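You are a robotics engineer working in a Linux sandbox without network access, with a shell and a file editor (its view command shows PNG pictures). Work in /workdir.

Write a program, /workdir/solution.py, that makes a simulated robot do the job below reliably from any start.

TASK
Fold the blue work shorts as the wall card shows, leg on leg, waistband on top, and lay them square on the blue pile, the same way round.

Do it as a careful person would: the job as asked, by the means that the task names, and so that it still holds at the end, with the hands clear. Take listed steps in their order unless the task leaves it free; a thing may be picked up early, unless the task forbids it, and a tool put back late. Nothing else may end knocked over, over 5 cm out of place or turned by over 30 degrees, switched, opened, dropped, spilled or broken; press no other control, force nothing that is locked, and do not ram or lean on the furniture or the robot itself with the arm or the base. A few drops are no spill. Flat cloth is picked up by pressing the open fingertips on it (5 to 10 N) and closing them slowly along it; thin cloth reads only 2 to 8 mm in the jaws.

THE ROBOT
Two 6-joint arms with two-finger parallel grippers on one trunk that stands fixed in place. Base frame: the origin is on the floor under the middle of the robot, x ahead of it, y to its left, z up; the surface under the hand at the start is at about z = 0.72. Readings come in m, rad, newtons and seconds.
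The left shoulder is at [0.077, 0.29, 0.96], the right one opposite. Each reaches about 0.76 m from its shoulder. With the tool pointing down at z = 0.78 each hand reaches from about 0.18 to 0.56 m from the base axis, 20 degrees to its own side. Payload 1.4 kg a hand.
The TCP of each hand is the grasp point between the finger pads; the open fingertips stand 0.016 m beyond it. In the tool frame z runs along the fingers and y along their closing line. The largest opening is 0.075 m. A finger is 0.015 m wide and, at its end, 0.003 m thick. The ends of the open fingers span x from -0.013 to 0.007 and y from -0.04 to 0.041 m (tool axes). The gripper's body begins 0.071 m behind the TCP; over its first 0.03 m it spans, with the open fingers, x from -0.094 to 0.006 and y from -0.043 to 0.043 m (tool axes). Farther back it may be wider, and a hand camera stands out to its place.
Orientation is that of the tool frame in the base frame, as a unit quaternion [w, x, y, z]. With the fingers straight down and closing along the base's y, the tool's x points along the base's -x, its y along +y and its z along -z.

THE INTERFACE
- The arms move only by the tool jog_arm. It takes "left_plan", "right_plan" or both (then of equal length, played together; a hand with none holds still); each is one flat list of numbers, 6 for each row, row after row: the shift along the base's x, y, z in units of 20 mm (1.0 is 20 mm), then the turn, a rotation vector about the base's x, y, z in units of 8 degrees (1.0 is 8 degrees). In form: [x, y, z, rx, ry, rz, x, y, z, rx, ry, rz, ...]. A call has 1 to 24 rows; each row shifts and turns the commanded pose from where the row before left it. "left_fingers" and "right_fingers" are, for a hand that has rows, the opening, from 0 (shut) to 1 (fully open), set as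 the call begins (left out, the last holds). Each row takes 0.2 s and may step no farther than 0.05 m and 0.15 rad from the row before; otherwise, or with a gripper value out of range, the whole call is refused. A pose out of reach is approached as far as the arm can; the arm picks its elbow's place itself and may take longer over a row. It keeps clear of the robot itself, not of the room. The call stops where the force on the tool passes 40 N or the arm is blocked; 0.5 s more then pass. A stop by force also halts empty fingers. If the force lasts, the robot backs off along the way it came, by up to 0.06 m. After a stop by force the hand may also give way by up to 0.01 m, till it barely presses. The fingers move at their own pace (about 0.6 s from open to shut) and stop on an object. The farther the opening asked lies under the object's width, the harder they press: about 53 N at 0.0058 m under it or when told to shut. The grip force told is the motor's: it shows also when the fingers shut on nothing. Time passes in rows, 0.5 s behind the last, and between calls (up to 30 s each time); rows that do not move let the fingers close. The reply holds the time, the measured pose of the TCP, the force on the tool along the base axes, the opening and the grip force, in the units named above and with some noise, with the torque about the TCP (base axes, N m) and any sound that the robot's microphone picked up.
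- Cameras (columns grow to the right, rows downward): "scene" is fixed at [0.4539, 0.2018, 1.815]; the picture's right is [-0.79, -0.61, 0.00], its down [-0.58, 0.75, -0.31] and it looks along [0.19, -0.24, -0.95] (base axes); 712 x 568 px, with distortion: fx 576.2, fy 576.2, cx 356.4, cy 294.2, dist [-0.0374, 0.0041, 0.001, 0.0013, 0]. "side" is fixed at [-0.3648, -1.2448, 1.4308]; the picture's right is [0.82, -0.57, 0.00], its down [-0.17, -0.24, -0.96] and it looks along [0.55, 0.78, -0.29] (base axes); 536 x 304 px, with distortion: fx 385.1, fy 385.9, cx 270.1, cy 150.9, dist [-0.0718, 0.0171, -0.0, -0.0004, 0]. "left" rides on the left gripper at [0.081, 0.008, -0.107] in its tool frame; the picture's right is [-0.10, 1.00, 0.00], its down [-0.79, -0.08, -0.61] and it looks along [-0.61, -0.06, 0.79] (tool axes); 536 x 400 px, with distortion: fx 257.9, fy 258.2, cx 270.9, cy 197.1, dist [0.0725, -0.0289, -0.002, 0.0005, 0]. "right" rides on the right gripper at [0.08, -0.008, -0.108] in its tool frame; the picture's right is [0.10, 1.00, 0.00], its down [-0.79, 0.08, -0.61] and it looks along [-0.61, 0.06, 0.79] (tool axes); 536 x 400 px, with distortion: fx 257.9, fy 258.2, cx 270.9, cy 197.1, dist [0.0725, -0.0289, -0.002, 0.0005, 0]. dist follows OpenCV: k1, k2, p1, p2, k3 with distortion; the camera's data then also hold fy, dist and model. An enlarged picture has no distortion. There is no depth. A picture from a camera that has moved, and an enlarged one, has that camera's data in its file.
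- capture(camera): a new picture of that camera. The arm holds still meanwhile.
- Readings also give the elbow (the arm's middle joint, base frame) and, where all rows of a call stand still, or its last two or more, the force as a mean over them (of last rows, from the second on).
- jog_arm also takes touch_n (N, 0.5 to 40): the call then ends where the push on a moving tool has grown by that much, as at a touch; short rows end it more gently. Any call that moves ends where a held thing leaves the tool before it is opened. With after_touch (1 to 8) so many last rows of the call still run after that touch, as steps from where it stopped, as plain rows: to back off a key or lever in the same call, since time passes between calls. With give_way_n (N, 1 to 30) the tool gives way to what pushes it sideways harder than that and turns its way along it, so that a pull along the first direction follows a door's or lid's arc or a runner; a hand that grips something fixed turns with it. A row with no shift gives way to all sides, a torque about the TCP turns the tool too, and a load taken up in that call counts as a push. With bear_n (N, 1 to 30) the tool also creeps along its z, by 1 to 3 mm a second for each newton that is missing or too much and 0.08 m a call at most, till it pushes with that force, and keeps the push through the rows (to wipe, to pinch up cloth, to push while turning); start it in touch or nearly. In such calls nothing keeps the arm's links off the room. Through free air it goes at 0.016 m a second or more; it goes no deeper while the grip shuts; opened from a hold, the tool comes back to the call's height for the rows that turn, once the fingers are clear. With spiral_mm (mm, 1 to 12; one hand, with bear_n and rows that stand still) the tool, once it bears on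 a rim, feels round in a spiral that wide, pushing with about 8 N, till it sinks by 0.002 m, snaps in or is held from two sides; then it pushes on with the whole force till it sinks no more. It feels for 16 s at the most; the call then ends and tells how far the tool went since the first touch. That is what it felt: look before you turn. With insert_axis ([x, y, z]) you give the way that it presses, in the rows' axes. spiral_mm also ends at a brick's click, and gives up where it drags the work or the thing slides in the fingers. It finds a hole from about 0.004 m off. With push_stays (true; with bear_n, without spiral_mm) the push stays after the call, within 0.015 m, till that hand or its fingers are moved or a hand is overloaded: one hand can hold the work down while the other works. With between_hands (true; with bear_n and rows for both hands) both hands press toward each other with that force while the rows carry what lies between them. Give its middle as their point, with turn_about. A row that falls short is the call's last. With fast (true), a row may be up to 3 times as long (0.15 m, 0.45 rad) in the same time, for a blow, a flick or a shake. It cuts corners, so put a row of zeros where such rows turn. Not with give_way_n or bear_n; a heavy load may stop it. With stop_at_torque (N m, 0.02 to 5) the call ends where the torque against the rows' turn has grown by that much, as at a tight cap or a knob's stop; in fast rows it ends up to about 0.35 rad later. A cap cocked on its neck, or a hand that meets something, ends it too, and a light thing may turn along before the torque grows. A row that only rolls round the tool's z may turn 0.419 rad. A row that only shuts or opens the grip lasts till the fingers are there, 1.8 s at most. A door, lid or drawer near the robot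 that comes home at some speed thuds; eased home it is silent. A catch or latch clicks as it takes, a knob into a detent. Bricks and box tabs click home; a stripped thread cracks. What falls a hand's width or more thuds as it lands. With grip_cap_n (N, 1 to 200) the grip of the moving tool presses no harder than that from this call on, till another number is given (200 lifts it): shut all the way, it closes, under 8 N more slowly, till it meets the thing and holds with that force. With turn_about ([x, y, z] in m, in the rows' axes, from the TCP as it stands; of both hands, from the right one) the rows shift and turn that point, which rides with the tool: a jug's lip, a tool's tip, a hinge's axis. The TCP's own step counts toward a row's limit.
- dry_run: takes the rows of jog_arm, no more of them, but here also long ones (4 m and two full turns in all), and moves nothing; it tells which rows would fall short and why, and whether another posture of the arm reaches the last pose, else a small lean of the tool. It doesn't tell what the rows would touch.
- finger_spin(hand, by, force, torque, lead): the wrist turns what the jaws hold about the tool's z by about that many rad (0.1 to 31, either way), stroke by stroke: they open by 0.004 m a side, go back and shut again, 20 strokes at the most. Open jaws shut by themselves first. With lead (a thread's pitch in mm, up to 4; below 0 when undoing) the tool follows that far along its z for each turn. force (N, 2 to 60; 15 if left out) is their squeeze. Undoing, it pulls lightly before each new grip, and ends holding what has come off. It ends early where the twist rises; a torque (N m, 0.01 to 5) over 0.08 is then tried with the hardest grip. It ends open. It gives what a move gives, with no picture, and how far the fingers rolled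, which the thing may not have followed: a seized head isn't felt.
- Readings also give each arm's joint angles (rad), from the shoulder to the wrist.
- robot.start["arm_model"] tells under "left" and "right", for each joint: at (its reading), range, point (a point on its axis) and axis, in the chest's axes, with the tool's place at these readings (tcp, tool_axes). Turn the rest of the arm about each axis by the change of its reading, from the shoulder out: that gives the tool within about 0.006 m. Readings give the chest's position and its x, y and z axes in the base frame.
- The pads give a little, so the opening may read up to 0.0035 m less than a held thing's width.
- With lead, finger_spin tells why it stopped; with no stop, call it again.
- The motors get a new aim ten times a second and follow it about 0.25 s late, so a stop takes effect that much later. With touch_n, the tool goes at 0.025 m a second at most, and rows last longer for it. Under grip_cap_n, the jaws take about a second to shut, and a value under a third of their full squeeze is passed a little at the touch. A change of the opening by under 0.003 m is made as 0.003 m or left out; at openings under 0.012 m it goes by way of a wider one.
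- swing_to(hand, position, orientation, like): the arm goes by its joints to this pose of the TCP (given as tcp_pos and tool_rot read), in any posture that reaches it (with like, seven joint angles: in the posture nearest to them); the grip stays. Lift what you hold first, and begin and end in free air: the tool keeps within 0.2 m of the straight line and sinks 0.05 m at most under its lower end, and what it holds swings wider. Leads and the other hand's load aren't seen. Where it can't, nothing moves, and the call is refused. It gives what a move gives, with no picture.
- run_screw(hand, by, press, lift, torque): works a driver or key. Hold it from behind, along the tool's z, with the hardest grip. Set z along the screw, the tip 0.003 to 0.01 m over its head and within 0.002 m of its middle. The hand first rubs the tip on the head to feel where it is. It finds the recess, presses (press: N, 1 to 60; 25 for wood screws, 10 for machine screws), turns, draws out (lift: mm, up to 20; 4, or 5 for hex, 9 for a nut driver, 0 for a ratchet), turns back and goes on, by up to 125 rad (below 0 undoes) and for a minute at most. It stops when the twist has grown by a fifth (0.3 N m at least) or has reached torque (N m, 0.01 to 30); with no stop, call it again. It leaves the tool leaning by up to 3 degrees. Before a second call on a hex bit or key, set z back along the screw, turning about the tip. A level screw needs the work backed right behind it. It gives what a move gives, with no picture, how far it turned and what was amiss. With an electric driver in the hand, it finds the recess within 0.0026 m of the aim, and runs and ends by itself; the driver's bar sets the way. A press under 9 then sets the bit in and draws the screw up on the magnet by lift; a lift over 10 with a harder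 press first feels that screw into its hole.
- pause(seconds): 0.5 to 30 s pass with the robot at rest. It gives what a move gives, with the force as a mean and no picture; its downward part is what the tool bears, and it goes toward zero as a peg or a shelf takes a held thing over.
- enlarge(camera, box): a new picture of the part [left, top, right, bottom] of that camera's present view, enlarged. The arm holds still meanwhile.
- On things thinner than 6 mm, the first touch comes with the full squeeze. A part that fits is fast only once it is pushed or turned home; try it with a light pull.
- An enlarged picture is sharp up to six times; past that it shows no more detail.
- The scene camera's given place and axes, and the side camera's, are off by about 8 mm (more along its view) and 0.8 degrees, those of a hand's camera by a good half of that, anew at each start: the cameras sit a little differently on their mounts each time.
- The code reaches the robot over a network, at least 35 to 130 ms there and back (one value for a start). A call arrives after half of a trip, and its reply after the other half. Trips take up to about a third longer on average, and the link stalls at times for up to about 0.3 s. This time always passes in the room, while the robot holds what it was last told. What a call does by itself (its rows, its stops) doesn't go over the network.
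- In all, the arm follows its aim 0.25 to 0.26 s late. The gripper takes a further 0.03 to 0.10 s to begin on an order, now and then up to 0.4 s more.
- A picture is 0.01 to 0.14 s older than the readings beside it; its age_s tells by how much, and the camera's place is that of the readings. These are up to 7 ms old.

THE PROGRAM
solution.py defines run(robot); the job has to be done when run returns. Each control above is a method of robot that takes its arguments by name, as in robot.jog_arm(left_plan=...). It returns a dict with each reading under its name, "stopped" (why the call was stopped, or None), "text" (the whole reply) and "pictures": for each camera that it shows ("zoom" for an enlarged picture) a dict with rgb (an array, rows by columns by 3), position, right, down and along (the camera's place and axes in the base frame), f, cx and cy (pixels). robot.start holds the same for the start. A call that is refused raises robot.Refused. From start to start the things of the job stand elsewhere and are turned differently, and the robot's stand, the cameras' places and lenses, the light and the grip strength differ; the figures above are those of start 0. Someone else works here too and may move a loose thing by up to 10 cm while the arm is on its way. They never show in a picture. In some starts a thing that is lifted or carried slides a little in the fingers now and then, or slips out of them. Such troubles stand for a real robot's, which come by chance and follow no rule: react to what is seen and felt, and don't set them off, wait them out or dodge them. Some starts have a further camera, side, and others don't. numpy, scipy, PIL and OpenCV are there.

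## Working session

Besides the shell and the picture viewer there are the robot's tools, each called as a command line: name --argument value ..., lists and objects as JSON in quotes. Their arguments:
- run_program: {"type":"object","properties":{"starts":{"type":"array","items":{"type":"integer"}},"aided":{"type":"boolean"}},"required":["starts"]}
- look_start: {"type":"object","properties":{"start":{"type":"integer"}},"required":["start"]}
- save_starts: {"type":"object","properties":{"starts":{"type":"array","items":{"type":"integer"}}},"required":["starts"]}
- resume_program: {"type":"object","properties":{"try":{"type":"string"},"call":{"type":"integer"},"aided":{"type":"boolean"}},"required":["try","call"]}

Start 0 reads:
t: 0.0
left_tcp_pos: [0.3053, 0.1366, 1.0042]
left_tool_rot: [0.001, 0.002, 1.0, 0.001]
left_wrist_force: [0.2, -1.0, 0.4]
left_wrist_torque: [0.0, 0.01, 0.02]
left_width: 0.0751
left_grasp_force: 0.1
left_joint angles: [0.515, 0.236, 0.0, 1.464, 1.442, 1.573, 0.513]
left_elbow: [0.1309, 0.26, 1.217]
right_tcp_pos: [0.2915, -0.1624, 1.0191]
right_tool_rot: [0.0, 0.0, 1.0, 0.003]
right_wrist_force: [-0.7, -1.0, 0.0]
right_wrist_torque: [0.0, -0.01, 0.02]
right_width: 0.0751
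right_grasp_force: 0.0
right_joint angles: [0.461, 0.145, 0.0, 1.513, 1.48, 1.566, 0.459]
right_elbow: [0.112, -0.274, 1.2209]
chest position: [-0.0, -0.0001, 0.9601]
chest axes: [[1.0, -0.0004, 0.0], [0.0004, 1.0, 0.0], [0.0, 0.0, 1.0]]
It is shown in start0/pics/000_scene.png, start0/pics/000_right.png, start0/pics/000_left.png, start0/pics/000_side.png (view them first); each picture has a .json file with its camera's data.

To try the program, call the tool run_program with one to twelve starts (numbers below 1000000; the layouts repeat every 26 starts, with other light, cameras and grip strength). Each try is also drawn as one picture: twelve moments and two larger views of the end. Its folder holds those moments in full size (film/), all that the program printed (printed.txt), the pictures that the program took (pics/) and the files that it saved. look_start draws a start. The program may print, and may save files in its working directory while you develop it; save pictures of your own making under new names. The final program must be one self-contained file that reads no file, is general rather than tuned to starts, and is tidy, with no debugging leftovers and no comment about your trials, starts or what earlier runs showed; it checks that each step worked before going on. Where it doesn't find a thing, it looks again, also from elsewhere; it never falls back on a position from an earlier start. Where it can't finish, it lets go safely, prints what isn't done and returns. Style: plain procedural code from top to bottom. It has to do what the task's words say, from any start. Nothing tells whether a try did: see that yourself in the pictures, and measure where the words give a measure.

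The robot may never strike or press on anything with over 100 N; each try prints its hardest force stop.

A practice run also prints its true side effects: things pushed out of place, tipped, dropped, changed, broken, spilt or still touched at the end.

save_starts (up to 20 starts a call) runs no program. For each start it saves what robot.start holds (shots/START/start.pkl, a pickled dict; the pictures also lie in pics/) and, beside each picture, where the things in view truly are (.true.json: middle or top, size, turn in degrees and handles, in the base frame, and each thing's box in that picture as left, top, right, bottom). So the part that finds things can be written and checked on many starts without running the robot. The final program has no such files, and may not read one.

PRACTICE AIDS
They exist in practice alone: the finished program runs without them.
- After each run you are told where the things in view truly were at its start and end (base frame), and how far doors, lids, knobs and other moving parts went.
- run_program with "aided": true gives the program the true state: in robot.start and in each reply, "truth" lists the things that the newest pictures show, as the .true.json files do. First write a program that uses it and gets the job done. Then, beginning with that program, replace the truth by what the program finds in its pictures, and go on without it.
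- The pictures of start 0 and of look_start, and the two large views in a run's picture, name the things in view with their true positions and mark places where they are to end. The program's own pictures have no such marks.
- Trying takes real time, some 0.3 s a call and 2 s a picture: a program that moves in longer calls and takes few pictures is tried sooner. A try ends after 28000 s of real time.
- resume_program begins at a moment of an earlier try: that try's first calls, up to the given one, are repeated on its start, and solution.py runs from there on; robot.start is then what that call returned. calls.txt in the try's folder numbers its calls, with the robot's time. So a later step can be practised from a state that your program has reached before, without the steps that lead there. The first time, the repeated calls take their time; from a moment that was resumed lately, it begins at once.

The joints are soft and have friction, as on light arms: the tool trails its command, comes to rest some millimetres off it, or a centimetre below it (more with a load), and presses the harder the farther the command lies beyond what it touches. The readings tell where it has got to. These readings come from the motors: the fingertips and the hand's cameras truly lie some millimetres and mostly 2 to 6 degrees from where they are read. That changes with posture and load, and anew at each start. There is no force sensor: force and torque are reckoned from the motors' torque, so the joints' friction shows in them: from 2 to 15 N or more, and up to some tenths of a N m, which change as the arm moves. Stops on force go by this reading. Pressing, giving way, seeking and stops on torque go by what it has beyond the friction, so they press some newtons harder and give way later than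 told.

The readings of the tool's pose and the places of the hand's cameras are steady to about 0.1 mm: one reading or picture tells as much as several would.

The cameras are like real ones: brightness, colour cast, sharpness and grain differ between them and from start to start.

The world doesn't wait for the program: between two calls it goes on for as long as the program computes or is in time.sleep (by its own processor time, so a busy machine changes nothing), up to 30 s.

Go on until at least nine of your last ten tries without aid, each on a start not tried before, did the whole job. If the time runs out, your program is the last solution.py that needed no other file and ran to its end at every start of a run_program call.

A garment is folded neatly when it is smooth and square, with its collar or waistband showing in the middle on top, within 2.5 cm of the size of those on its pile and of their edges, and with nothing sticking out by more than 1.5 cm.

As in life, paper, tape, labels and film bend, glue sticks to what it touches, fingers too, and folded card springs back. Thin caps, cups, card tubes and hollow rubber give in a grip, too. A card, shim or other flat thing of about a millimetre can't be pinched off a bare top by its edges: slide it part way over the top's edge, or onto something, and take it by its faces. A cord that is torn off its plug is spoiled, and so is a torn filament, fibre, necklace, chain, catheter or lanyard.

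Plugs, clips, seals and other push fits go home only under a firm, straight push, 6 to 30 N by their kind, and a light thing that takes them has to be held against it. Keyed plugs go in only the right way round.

```bash
cd /workdir; ls -laR . | head -50; cat start0/pics/*.json; nproc; free -g; python3 -c "import cv2, scipy, numpy; print(cv2.__version__, scipy.__version__, numpy.__version__)"
```

```text
.:
total 16
drwxr-xr-x  4 agent agent 4096 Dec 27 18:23 .
drwxr-xr-x 22 root  root  4096 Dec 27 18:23 ..
drwxr-xr-x  2 agent agent 4096 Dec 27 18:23 pics
drwxr-xr-x  3 agent agent 4096 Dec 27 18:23 start0

./pics:
total 8
drwxr-xr-x 2 agent agent 4096 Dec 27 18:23 .
drwxr-xr-x 4 agent agent 4096 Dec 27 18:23 ..

./start0:
total 12
drwxr-xr-x 3 agent agent 4096 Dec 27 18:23 .
drwxr-xr-x 4 agent agent 4096 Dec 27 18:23 ..
drwxr-xr-x 2 agent agent 4096 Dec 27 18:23 pics

./start0/pics:
total 1288
drwxr-xr-x 2 agent agent   4096 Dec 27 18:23 .
drwxr-xr-x 3 agent agent   4096 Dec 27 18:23 ..
-rw-r--r-- 1 agent agent    277 Jan  1  1970 000_left.json
-rw-r--r-- 1 agent agent 237952 Jan  1  1970 000_left.png
-rw-r--r-- 1 agent agent    277 Jan  1  1970 000_right.json
-rw-r--r-- 1 agent agent 283421 Jan  1  1970 000_right.png
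-rw-r--r-- 1 agent agent    275 Jan  1  1970 000_scene.json
-rw-r--r-- 1 agent agent 543065 Jan  1  1970 000_scene.png
-rw-r--r-- 1 agent agent    277 Jan  1  1970 000_side.json
-rw-r--r-- 1 agent agent 217172 Jan  1  1970 000_side.png
{"position": [0.2237, 0.1441, 1.1101], "right": [0.1015, 0.9948, 0.0039], "down": [0.7864, -0.0826, 0.6121], "along": [0.6093, -0.0591, -0.7908], "f": 257.9, "cx": 270.9, "cy": 197.1, "fy": 258.2, "dist": [0.0725, -0.0289, -0.002, 0.0005, 0], "model": "radial", "age_s": 0.043}{"position": [0.2112, -0.1699, 1.1274], "right": [-0.0974, 0.9953, 0.0075], "down": [0.7876, 0.0724, 0.6119], "along": [0.6085, 0.0654, -0.7909], "f": 257.9, "cx": 270.9, "cy": 197.1, "fy": 258.2, "dist": [0.0725, -0.0289, -0.002, 0.0005, 0], "model": "radial", "age_s": 0.051}{"position": [0.4539, 0.2018, 1.815], "right": [-0.7903, -0.6128, 0.0], "down": [-0.5827, 0.7515, -0.3095], "along": [0.1896, -0.2446, -0.9509], "f": 576.2, "cx": 356.4, "cy": 294.2, "fy": 576.2, "dist": [-0.0374, 0.0041, 0.001, 0.0013, 0], "model": "radial", "age_s": 0.082}{"position": [-0.3648, -1.2448, 1.4308], "right": [0.8196, -0.5729, 0.0], "down": [-0.1678, -0.2401, -0.9561], "along": [0.5477, 0.7837, -0.2929], "f": 385.1, "cx": 270.1, "cy": 150.9, "fy": 385.9, "dist": [-0.0718, 0.0171, -0.0, -0.0004, 0], "model": "radial", "age_s": 0.062}2
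               total        used        free      shared  buff/cache   available
Mem:               3           0           3           0           0           3
Swap:              0           0           0
4.12.0 1.16.1 2.3.5
```

View /workdir/start0/pics/000_scene.png

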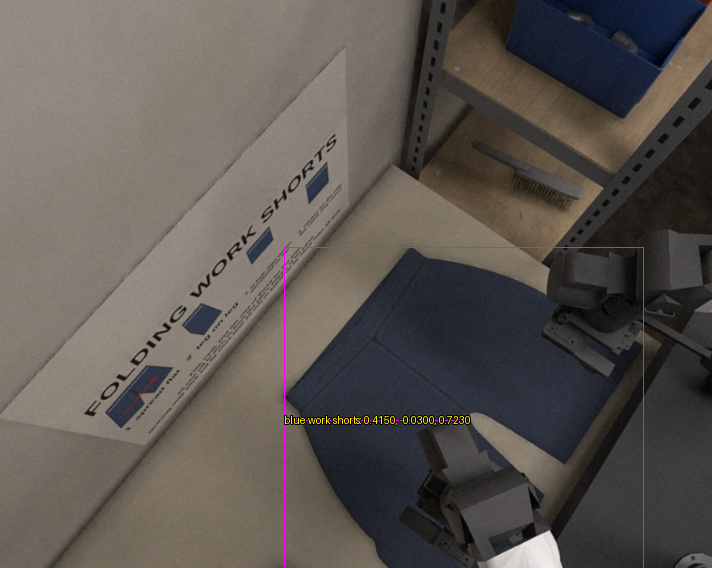

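View /workdir/start0/pics/000_right.png

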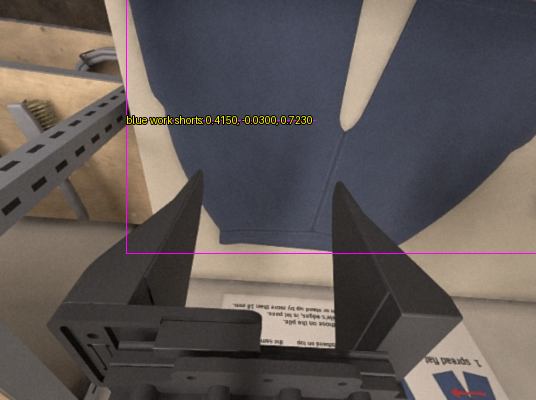

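View /workdir/start0/pics/000_left.png

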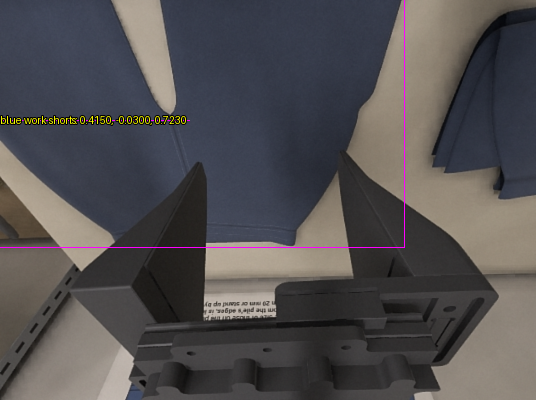

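View /workdir/start0/pics/000_side.png

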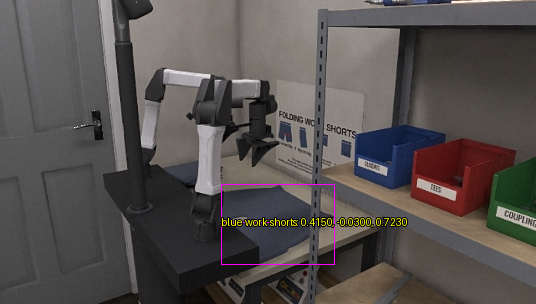

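save_starts --starts '[0,1,2,3,4,5,6,7,8,9,10,11,12,13,14,15,16,17,18,19]'

```text
shots/0: start.pkl, pics/000_scene.true.json, pics/000_right.true.json, pics/000_left.true.json, pics/000_side.true.json
shots/1: start.pkl, pics/000_scene.true.json, pics/000_right.true.json, pics/000_left.true.json, pics/000_side.true.json
shots/2: start.pkl, pics/000_scene.true.json, pics/000_right.true.json, pics/000_left.true.json, pics/000_side.true.json
shots/3: start.pkl, pics/000_scene.true.json, pics/000_right.true.json, pics/000_left.true.json, pics/000_side.true.json
shots/4: start.pkl, pics/000_scene.true.json, pics/000_right.true.json, pics/000_left.true.json, pics/000_side.true.json
shots/5: start.pkl, pics/000_scene.true.json, pics/000_right.true.json, pics/000_left.true.json, pics/000_side.true.json
shots/6: start.pkl, pics/000_scene.true.json, pics/000_right.true.json, pics/000_left.true.json, pics/000_side.true.json
shots/7: start.pkl, pics/000_scene.true.json, pics/000_right.true.json, pics/000_left.true.json, pics/000_side.true.json
shots/8: start.pkl, pics/000_scene.true.json, pics/000_right.true.json, pics/000_left.true.json, pics/000_side.true.json
shots/9: start.pkl, pics/000_scene.true.json, pics/000_right.true.json, pics/000_left.true.json, pics/000_side.true.json
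shots/10: start.pkl, pics/000_scene.true.json, pics/000_right.true.json, pics/000_left.true.json, pics/000_side.true.json
shots/11: start.pkl, pics/000_scene.true.json, pics/000_right.true.json, pics/000_left.true.json, pics/000_side.true.json
shots/12: start.pkl, pics/000_scene.true.json, pics/000_right.true.json, pics/000_left.true.json, pics/000_side.true.json
shots/13: start.pkl, pics/000_scene.true.json, pics/000_right.true.json, pics/000_left.true.json, pics/000_side.true.json
shots/14: start.pkl, pics/000_scene.true.json, pics/000_right.true.json, pics/000_left.true.json, pics/000_side.true.json
shots/15: start.pkl, pics/000_scene.true.json, pics/000_right.true.json, pics/000_left.true.json, pics/000_side.true.json
shots/16: start.pkl, pics/000_scene.true.json, pics/000_right.true.json, pics/000_left.true.json, pics/000_side.true.json
shots/17: start.pkl, pics/000_scene.true.json, pics/000_right.true.json, pics/000_left.true.json, pics/000_side.true.json
shots/18: start.pkl, pics/000_scene.true.json, pics/000_right.true.json, pics/000_left.true.json, pics/000_side.true.json
shots/19: start.pkl, pics/000_scene.true.json, pics/000_right.true.json, pics/000_left.true.json, pics/000_side.true.json
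```

```bash
cd /workdir; cat > solution.py <<'EOF'
import numpy as np, pickle
def run(robot):
    s = robot.start
    print({k: v for k, v in s.items() if k != 'pictures'})
    r = robot.enlarge(camera='scene', box=[0, 40, 360, 450])
    print(r['text'])
    print({k: v for k, v in r.items() if k != 'pictures'})
    print({k: {a: b for a, b in v.items() if a != 'rgb'} for k, v in r['pictures'].items()})
    r = robot.enlarge(camera='scene', box=[80, 280, 240, 450])
    r = robot.enlarge(camera='scene', box=[170, 200, 310, 370])
    r = robot.enlarge(camera='scene', box=[240, 120, 360, 280])
    r = robot.enlarge(camera='side', box=[270, 75, 370, 180])
EOF
```

```text
(no output)
```

run_program --starts '[0]' --aided true

```text
start 0: the program ran to its end; ended at 0 s after 5 calls; force stops 0; side effects: none; picture: runs/002_start0/film.png
truly, at the start (base frame, m): blue work shorts middle [0.415, -0.03, 0.723], its own corners (two of the hem, then the upper outer ends) [[0.185, 0.293, 0.727], [0.169, -0.341, 0.727], [0.651, -0.234, 0.727], [0.661, 0.158, 0.731]], the middle of its top edge [0.657, -0.036, 0.722], 100% lying open
truly, at the end (base frame, m): blue work shorts middle [0.415, -0.03, 0.723], its own corners (two of the hem, then the upper outer ends) [[0.185, 0.293, 0.727], [0.169, -0.341, 0.727], [0.651, -0.234, 0.727], [0.661, 0.158, 0.731]], the middle of its top edge [0.657, -0.036, 0.722], 100% lying open
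185, 0.293, 0.727]], 'top_z': 0.739, 'own_corners': [[0.185, 0.293, 0.727], [0.169, -0.341, 0.727], [0.651, -0.234, 0.727], [0.661, 0.158, 0.731]], 'lies_open': 1.0, 'neck': [0.657, -0.036, 0.722]}], 'arm_model': {'left': {'at': [0.51557, 0.23527, 0.0, 1.46433, 1.44199, 1.57341, 0.5126], 'range': [[-2.58309, 3.01942], [-1.53589, 2.05949], [0.0, 0.0], [0.03491, 3.05433], [-1.53589, 1.53589], [0.03491, 3.10669], [-2.05949, 2.05949]], 'point': [[0.06, 0.3, -0.0409], [0.0774, 0.2901, 0.0], [0.0774, 0.2901, 0.0], [0.1309, 0.2598, 0.2567], [0.349, 0.1362, 0.2848], [0.3834, 0.1167, 0.2107], [0.3491, 0.1363, 0.1755]], 'axis': [[0.0, 0.0, -1.0], [0.4931, 0.87, 0.0], [0.0, 0.0, 0.0], [0.4931, 0.87, 0.0], [0.4931, 0.87, 0.0], [0.87, -0.4931, -0.0001], [-0.0012, -0.0023, 1.0]], 'slides': [False, False, False, False, False, False, False], 'tcp': [0.3052, 0.1367, 0.0444], 'tool_axes': [[-1.0, 0.003, -0.0012], [0.003, 1.0, 0.0023], [0.0012, 0.0023, -1.0]]}, 'right': {'at': [0.46077, 0.14486, 0.0, 1.51355, 1.48039, 1.56556, 0.45989], 'range': [[-2.58309, 3.01942], [-1.53589, 2.05949], [0.0, 0.0], [0.03491, 3.05433], [-1.53589, 1.53589], [0.03491, 3.10669], [-2.05949, 2.05949]], 'point': [[0.06, -0.3, -0.0409], [0.0779, -0.2911, 0.0], [0.0779, -0.2911, 0.0], [0.112, -0.2741, 0.2612], [0.3354, -0.1633, 0.2995], [0.3709, -0.1456, 0.2257], [0.3356, -0.163, 0.1902]], 'axis': [[0.0, 0.0, 1.0], [-0.4446, 0.8957, 0.0], [0.0, 0.0, 0.0], [-0.4446, 0.8957, 0.0], [-0.4446, 0.8957, 0.0], [-0.8957, -0.4446, -0.0028], [0.0002, 0.0059, -1.0]], 'slides': [False, False, False, False, False, False, False], 'tcp': [0.2916, -0.1623, 0.0592], 'tool_axes': [[-1.0, -0.0009, -0.0002], [-0.0009, 1.0, 0.0059], [0.0002, 0.0059, -1.0]]}}}
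1.36 times; it has an f, cx and cy of its own
{'stopped': None, 'text': '1.36 times; it has an f, cx and cy of its own', '1.36 times; it has an f, cx and cy of its own': '', 'truth': [{'name': 'blue work shorts', 'centre': [0.415, -0.03, 0.723], 'corners': [[0.169, -0.341, 0.727], [0.651, -0.234, 0.727], [0.661, 0.158, 0.731], [0.185, 0.293, 0.727]], 'top_z': 0.739, 'own_corners': [[0.185, 0.293, 0.727], [0.169, -0.341, 0.727], [0.651, -0.234, 0.727], [0.661, 0.158, 0.731]], 'lies_open': 1.0, 'neck': [0.657, -0.036, 0.722]}]}
{'zoom': {'position': array([0.4539, 0.2018, 1.815 ]), 'right': array([-0.7903, -0.6128,  0.    ]), 'down': array([-0.5827,  0.7515, -0.3095]), 'along': array([ 0.1896, -0.2446, -0.9509]), 'f': 784.9, 'cx': 515.4, 'cy': 355.1, 'age_s': 0.076}}
```

```bash
cd /workdir; find runs -type f | head -50; cat runs/002_start0/calls.txt; head -c 3000 runs/002_start0/printed.txt; for i in 0 1 2 3; do cat shots/$i/pics/000_left.true.json; echo; done
```

```text
runs/002_start0/film/01_0s.png
runs/002_start0/film/11_0s.png
runs/002_start0/film/09_0s.png
runs/002_start0/film/03_0s.png
runs/002_start0/film/06_0s.png
runs/002_start0/film/02_0s.png
runs/002_start0/film/00_0s.png
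runs/002_start0/film/04_0s.png
runs/002_start0/film/10_0s.png
runs/002_start0/film/08_0s.png
runs/002_start0/film/07_0s.png
runs/002_start0/film/05_0s.png
runs/002_start0/calls.txt
runs/002_start0/solution.py
runs/002_start0/printed.txt
runs/002_start0/pics/004_zoom.png
runs/002_start0/pics/000_scene.png
runs/002_start0/pics/003_zoom.json
runs/002_start0/pics/005_zoom.png
runs/002_start0/pics/000_left.json
runs/002_start0/pics/000_left.png
runs/002_start0/pics/002_zoom.json
runs/002_start0/pics/000_scene.json
runs/002_start0/pics/000_right.png
runs/002_start0/pics/001_zoom.png
runs/002_start0/pics/001_zoom.json
runs/002_start0/pics/004_zoom.json
runs/002_start0/pics/000_side.json
runs/002_start0/pics/003_zoom.png
runs/002_start0/pics/002_zoom.png
runs/002_start0/pics/005_zoom.json
runs/002_start0/pics/000_right.json
runs/002_start0/pics/000_side.png
runs/002_start0/film.png
1 0.1 s enlarge
2 0.1 s enlarge
3 0.2 s enlarge
4 0.2 s enlarge
5 0.3 s enlarge
{'stopped': None, 'text': 't: 0.0\nleft_tcp_pos: [0.3053, 0.1366, 1.0042]\nleft_tool_rot: [0.001, 0.002, 1.0, 0.001]\nleft_wrist_force: [0.2, -1.0, 0.4]\nleft_wrist_torque: [0.0, 0.01, 0.02]\nleft_width: 0.0751\nleft_grasp_force: 0.1\nleft_joint angles: [0.515, 0.236, 0.0, 1.464, 1.442, 1.573, 0.513]\nleft_elbow: [0.1309, 0.26, 1.217]\nright_tcp_pos: [0.2915, -0.1624, 1.0191]\nright_tool_rot: [0.0, 0.0, 1.0, 0.003]\nright_wrist_force: [-0.7, -1.0, 0.0]\nright_wrist_torque: [0.0, -0.01, 0.02]\nright_width: 0.0751\nright_grasp_force: 0.0\nright_joint angles: [0.461, 0.145, 0.0, 1.513, 1.48, 1.566, 0.459]\nright_elbow: [0.112, -0.274, 1.2209]\nchest position: [-0.0, -0.0001, 0.9601]\nchest axes: [[1.0, -0.0004, 0.0], [0.0004, 1.0, 0.0], [0.0, 0.0, 1.0]]', 't': 0.0, 'left_tcp_pos': [0.3053, 0.1366, 1.0042], 'left_tool_rot': [0.001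, 0.002, 1.0, 0.001], 'left_wrist_force': [0.2, -1.0, 0.4], 'left_wrist_torque': [0.0, 0.01, 0.02], 'left_width': 0.0751, 'left_grasp_force': 0.1, 'left_joint angles': [0.515, 0.236, 0.0, 1.464, 1.442, 1.573, 0.513], 'left_elbow': [0.1309, 0.26, 1.217], 'right_tcp_pos': [0.2915, -0.1624, 1.0191], 'right_tool_rot': [0.0, 0.0, 1.0, 0.003], 'right_wrist_force': [-0.7, -1.0, 0.0], 'right_wrist_torque': [0.0, -0.01, 0.02], 'right_width': 0.0751, 'right_grasp_force': 0.0, 'right_joint angles': [0.461, 0.145, 0.0, 1.513, 1.48, 1.566, 0.459], 'right_elbow': [0.112, -0.274, 1.2209], 'chest position': [-0.0, -0.0001, 0.9601], 'chest axes': [[1.0, -0.0004, 0.0], [0.0004, 1.0, 0.0], [0.0, 0.0, 1.0]], 'truth': [{'name': 'blue work shorts', 'centre': [0.415, -0.03, 0.723], 'corners': [[0.169, -0.341, 0.727], [0.651, -0.234, 0.727], [0.661, 0.158, 0.731], [0.185, 0.293, 0.727]], 'top_z': 0.739, 'own_corners': [[0.185, 0.293, 0.727], [0.169, -0.341, 0.727], [0.651, -0.234, 0.727], [0.661, 0.158, 0.731]], 'lies_open': 1.0, 'neck': [0.657, -0.036, 0.722]}], 'arm_model': {'left': {'at': [0.51557, 0.23527, 0.0, 1.46433, 1.44199, 1.57341, 0.5126], 'range': [[-2.58309, 3.01942], [-1.53589, 2.05949], [0.0, 0.0], [0.03491, 3.05433], [-1.53589, 1.53589], [0.03491, 3.10669], [-2.05949, 2.05949]], 'point': [[0.06, 0.3, -0.0409], [0.0774, 0.2901, 0.0], [0.0774, 0.2901, 0.0], [0.1309, 0.2598, 0.2567], [0.349, 0.1362, 0.2848], [0.3834, 0.1167, 0.2107], [0.3491, 0.1363, 0.1755]], 'axis': [[0.0, 0.0, -1.0], [0.4931, 0.87, 0.0], [0.0, 0.0, 0.0], [0.4931, 0.87, 0.0], [0.4931, 0.87, 0.0], [0.87, -0.4931, -0.0001], [-0.0012, -0.0023, 1.0]], 'slides': [False, False, False, False, False, False, False], 'tcp': [0.3052, 0.1367, 0.0444], 'tool_axes': [[-1.0, 0.003, -0.0012], [0.003, 1.0, 0.0023], [0.0012, 0.0023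, -1.0]]}, 'right': {'at': [0.46077, 0.14486, 0.0, 1.51355, 1.48039, 1.56556, 0.45989], 'range': [[-2.58309, 3.01942], [-1.53589, 2.05949], [0.0, 0.0], [0.03491, 3.05433], [-1.53589, 1.53589], [0.03491, 3.10669], [-2.05949, 2.05949]], 'point': [[0.06, -0.3, -0.0409], [0.0779, -0.2911, 0.0], [0.0779, -0.2911, 0.0], [0.112, -0.2741, 0.2612], [0.3354, -0.1633, {"time_s": 0.0, "things": [{"name": "blue work shorts", "centre": [0.415, -0.03, 0.723], "corners": [[0.169, -0.341, 0.727], [0.651, -0.234, 0.727], [0.661, 0.158, 0.731], [0.185, 0.293, 0.727]], "top_z": 0.739, "own_corners": [[0.185, 0.293, 0.727], [0.169, -0.341, 0.727], [0.651, -0.234, 0.727], [0.661, 0.158, 0.731]], "lies_open": 1.0, "neck": [0.657, -0.036, 0.722], "box": [-9, -10, 404, 247]}]}
{"time_s": 0.0, "things": [{"name": "blue work shorts", "centre": [0.457, -0.032, 0.723], "corners": [[0.236, -0.361, 0.726], [0.708, -0.218, 0.727], [0.688, 0.174, 0.731], [0.203, 0.272, 0.727]], "top_z": 0.739, "own_corners": [[0.203, 0.272, 0.727], [0.236, -0.361, 0.726], [0.708, -0.218, 0.727], [0.688, 0.174, 0.731]], "lies_open": 1.0, "neck": [0.699, -0.02, 0.722], "box": [-9, -11, 413, 267]}]}
{"time_s": 0.0, "things": [{"name": "blue work shorts", "centre": [0.459, -0.123, 0.723], "corners": [[0.222, -0.441, 0.726], [0.701, -0.321, 0.727], [0.7, 0.072, 0.731], [0.221, 0.194, 0.726]], "top_z": 0.738, "own_corners": [[0.221, 0.194, 0.726], [0.222, -0.441, 0.726], [0.701, -0.321, 0.727], [0.7, 0.072, 0.731]], "lies_open": 1.0, "neck": [0.701, -0.123, 0.722], "box": [-9, 26, 402, 298]}]}
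{"time_s": 0.0, "things": [{"name": "blue work shorts", "centre": [0.477, 0.014, 0.723], "corners": [[0.254, -0.314, 0.726], [0.727, -0.173, 0.727], [0.709, 0.219, 0.731], [0.225, 0.32, 0.726]], "top_z": 0.739, "own_corners": [[0.225, 0.32, 0.726], [0.254, -0.314, 0.726], [0.727, -0.173, 0.727], [0.709, 0.219, 0.731]], "lies_open": 1.0, "neck": [0.719, 0.025, 0.722], "box": [-9, -11, 419, 280]}, {"name": "folded blue work shorts", "centre": [0.489, 0.534, 0.744], "size": [0.317, 0.278, 0.016], "yaw": -99.0, "tilt": 0, "foot_top_z": [0.736, 0.752], "box": [414, 51, 552, 251]}, {"name": "22 mm equal elbow", "centre": [0.554, -0.496, 1.048], "size": [0.051, 0.051, 0.026], "yaw": -106.0, "tilt": 0, "foot_top_z": [1.035, 1.06]}]}
```

View /workdir/runs/002_start0/film.png

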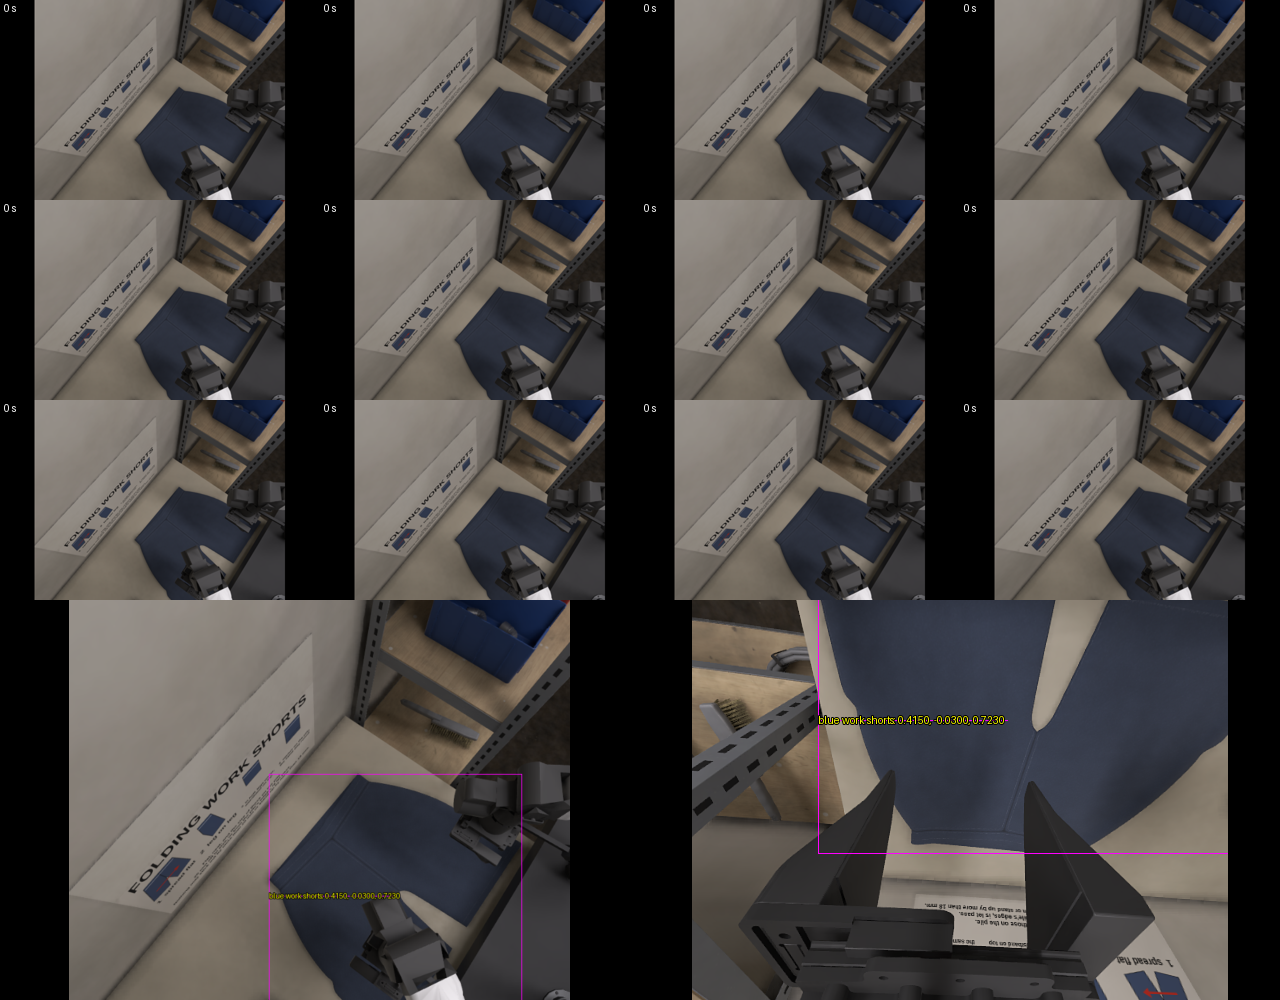

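```bash
cd /workdir; mkdir -p dev out; cat > dev/card.py <<'EOF'
import json, numpy as np, cv2
def warp(p, X, y0,y1,z0,z1, res):
    im=cv2.imread(p+'.png'); c=json.load(open(p+'.json'))
    ys=np.arange(y1,y0,-res); zs=np.arange(z1,z0,-res)
    Y,Z=np.meshgrid(ys,zs)
    P=np.stack([np.full_like(Y,X),Y,Z],-1)-np.array(c['position'])
    d=P@np.array(c['along'])
    u=c['f']*(P@np.array(c['right']))/d+c['cx']; v=c['f']*(P@np.array(c['down']))/d+c['cy']
    m=(u>2)&(u<im.shape[1]-2)&(v>2)&(v<im.shape[0]-2)
    return cv2.remap(im,u.astype('f4'),v.astype('f4'),cv2.INTER_CUBIC),m
out=None
for k in (1,2,3,4):
    o,m=warp(f'runs/002_start0/pics/00{k}_zoom',0.80,-0.35,0.45,0.7,1.2,0.0005)
    if out is None: out=o
    else: out[m]=o[m]
cv2.imwrite('out/card.png',np.clip(out*1.5,0,255).astype('u1'))
EOF
python3 dev/card.py
python3 - <<'EOF'
import cv2, numpy as np, pickle
for cam,sz in (('scene',(356,284)),('left',(335,250))):
    ims=[]
    for i in range(20):
        s=pickle.load(open(f'/workdir/shots/{i}/start.pkl','rb'))
        im=cv2.resize(s['pictures'][cam]['rgb'][:,:,::-1].copy(),sz,interpolation=cv2.INTER_AREA)
        cv2.putText(im,str(i),(5,20),0,0.7,(0,255,255),2)
        ims.append(im)
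    cv2.imwrite(f'/workdir/out/sheet_{cam}.png',np.vstack([np.hstack(ims[j*5:j*5+5]) for j in range(4)]))
for i in range(20):
    s=pickle.load(open(f'/workdir/shots/{i}/start.pkl','rb'))
    print(i, list(s['pictures']), s['pictures']['scene']['position'], s['pictures']['scene']['along'], s['pictures']['scene']['f'], s['pictures']['scene']['rgb'].shape, s['left_tcp_pos'], s['chest position'])
print({k:v for k,v in s['pictures']['scene'].items() if k!='rgb'}); print(s.keys())
EOF
```

```text
0 ['scene', 'right', 'left', 'side'] [0.4539 0.2018 1.815 ] [ 0.1896 -0.2446 -0.9509] 576.2 (568, 712, 3) [0.3053, 0.1366, 1.0042] [-0.0, -0.0001, 0.9601]
1 ['scene', 'right', 'left', 'side'] [0.1847 0.0139 2.1219] [ 0.3226  0.0193 -0.9463] 718.7 (568, 712, 3) [0.3131, 0.113, 0.9929] [-0.0001, -0.0, 0.9601]
2 ['scene', 'right', 'left', 'side'] [0.5067 0.2015 1.7902] [ 0.1521 -0.3853 -0.9102] 568.1 (568, 712, 3) [0.2681, 0.0497, 0.9629] [-0.0, -0.0001, 0.9599]
3 ['scene', 'right', 'left', 'side'] [ 0.1031 -0.0073  2.0965] [ 0.3955  0.0625 -0.9163] 713.4 (568, 712, 3) [0.3545, 0.1737, 0.9326] [-0.0001, -0.0002, 0.9601]
4 ['scene', 'right', 'left', 'side'] [0.2161 0.2699 1.7673] [ 0.4289 -0.1368 -0.8929] 540.6 (568, 712, 3) [0.3453, 0.2801, 0.9325] [0.0001, 0.0002, 0.9599]
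5 ['scene', 'right', 'left', 'side'] [0.5281 0.0366 1.816 ] [ 0.0824  0.1336 -0.9876] 473.9 (568, 712, 3) [0.2969, 0.1541, 0.9935] [0.0001, -0.0002, 0.96]
6 ['scene', 'right', 'left', 'side'] [0.2898 0.1165 1.79  ] [ 0.3368 -0.0405 -0.9407] 512.9 (568, 712, 3) [0.3079, 0.1308, 0.9805] [-0.0001, -0.0002, 0.96]
7 ['scene', 'right', 'left', 'side'] [0.0966 0.1444 2.0876] [ 0.3894 -0.0111 -0.921 ] 750.5 (568, 712, 3) [0.3494, 0.1824, 0.96] [0.0003, 0.0, 0.96]
8 ['scene', 'right', 'left', 'side'] [0.2974 0.119  1.8012] [ 0.2802 -0.0226 -0.9597] 490.1 (568, 712, 3) [0.3089, 0.1263, 1.0013] [-0.0, -0.0, 0.9601]
9 ['scene', 'right', 'left', 'side'] [ 0.2624 -0.1283  1.754 ] [ 0.4083  0.219  -0.8862] 503.5 (568, 712, 3) [0.3067, 0.1373, 1.0129] [-0.0001, -0.0, 0.9599]
10 ['scene', 'right', 'left', 'side'] [ 0.2551 -0.362   2.0627] [ 0.2828  0.3694 -0.8852] 750.5 (568, 712, 3) [0.3677, 0.1313, 0.9336] [-0.0, 0.0001, 0.9601]
11 ['scene', 'right', 'left', 'side'] [0.2805 0.0582 1.7994] [ 0.322  -0.0302 -0.9463] 453.7 (568, 712, 3) [0.3276, 0.2149, 0.9607] [0.0, -0.0002, 0.9599]
12 ['scene', 'right', 'left', 'side'] [0.4511 0.0828 1.8158] [ 0.1586 -0.0275 -0.987 ] 450.2 (568, 712, 3) [0.3197, 0.0859, 0.933] [0.0001, 0.0, 0.9601]
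13 ['scene', 'right', 'left', 'side'] [0.3277 0.1645 1.7991] [ 0.3038 -0.1502 -0.9408] 533.8 (568, 712, 3) [0.2583, 0.0825, 1.0048] [0.0001, -0.0, 0.96]
14 ['scene', 'right', 'left', 'side'] [ 0.1885 -0.0205  2.128 ] [ 0.3052  0.0115 -0.9522] 654.5 (568, 712, 3) [0.3118, 0.1222, 0.9876] [0.0, -0.0002, 0.9601]
15 ['scene', 'right', 'left', 'side'] [0.4818 0.2157 1.787 ] [ 0.1966 -0.4095 -0.8909] 567.4 (568, 712, 3) [0.3288, 0.0618, 0.9334] [-0.0001, -0.0001, 0.9599]
16 ['scene', 'right', 'left', 'side'] [0.2179 0.2472 2.1369] [ 0.2844 -0.0957 -0.9539] 747.4 (568, 712, 3) [0.3249, 0.2264, 0.9319] [-0.0001, -0.0001, 0.9602]
17 ['scene', 'right', 'left', 'side'] [0.3571 0.02   1.8057] [ 0.2476  0.0382 -0.9681] 484.1 (568, 712, 3) [0.3095, 0.126, 1.0041] [-0.0, -0.0001, 0.9601]
18 ['scene', 'right', 'left', 'side'] [0.1484 0.0038 1.7512] [ 0.4228  0.0021 -0.9062] 524.8 (568, 712, 3) [0.2664, 0.0631, 0.9629] [0.0001, -0.0001, 0.9599]
19 ['scene', 'right', 'left', 'side'] [0.4015 0.1467 1.8289] [ 0.149   0.0906 -0.9847] 473.0 (568, 712, 3) [0.3117, 0.2415, 0.9586] [0.0001, 0.0001, 0.96]
{'position': array([0.4015, 0.1467, 1.8289]), 'right': array([ 0.5197, -0.8543,  0.    ]), 'down': array([-0.8412, -0.5118, -0.1744]), 'along': array([ 0.149 ,  0.0906, -0.9847]), 'f': 473.0, 'cx': 356.4, 'cy': 294.2, 'fy': 473.0, 'dist': array([-0.0374,  0.0041,  0.001 ,  0.0013,  0.    ]), 'model': 'radial', 'age_s': 0.043}
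dict_keys(['stopped', 'text', 't', 'left_tcp_pos', 'left_tool_rot', 'left_wrist_force', 'left_wrist_torque', 'left_width', 'left_grasp_force', 'left_joint angles', 'left_elbow', 'right_tcp_pos', 'right_tool_rot', 'right_wrist_force', 'right_wrist_torque', 'right_width', 'right_grasp_force', 'right_joint angles', 'right_elbow', 'chest position', 'chest axes', 'pictures', 'arm_model'])
```

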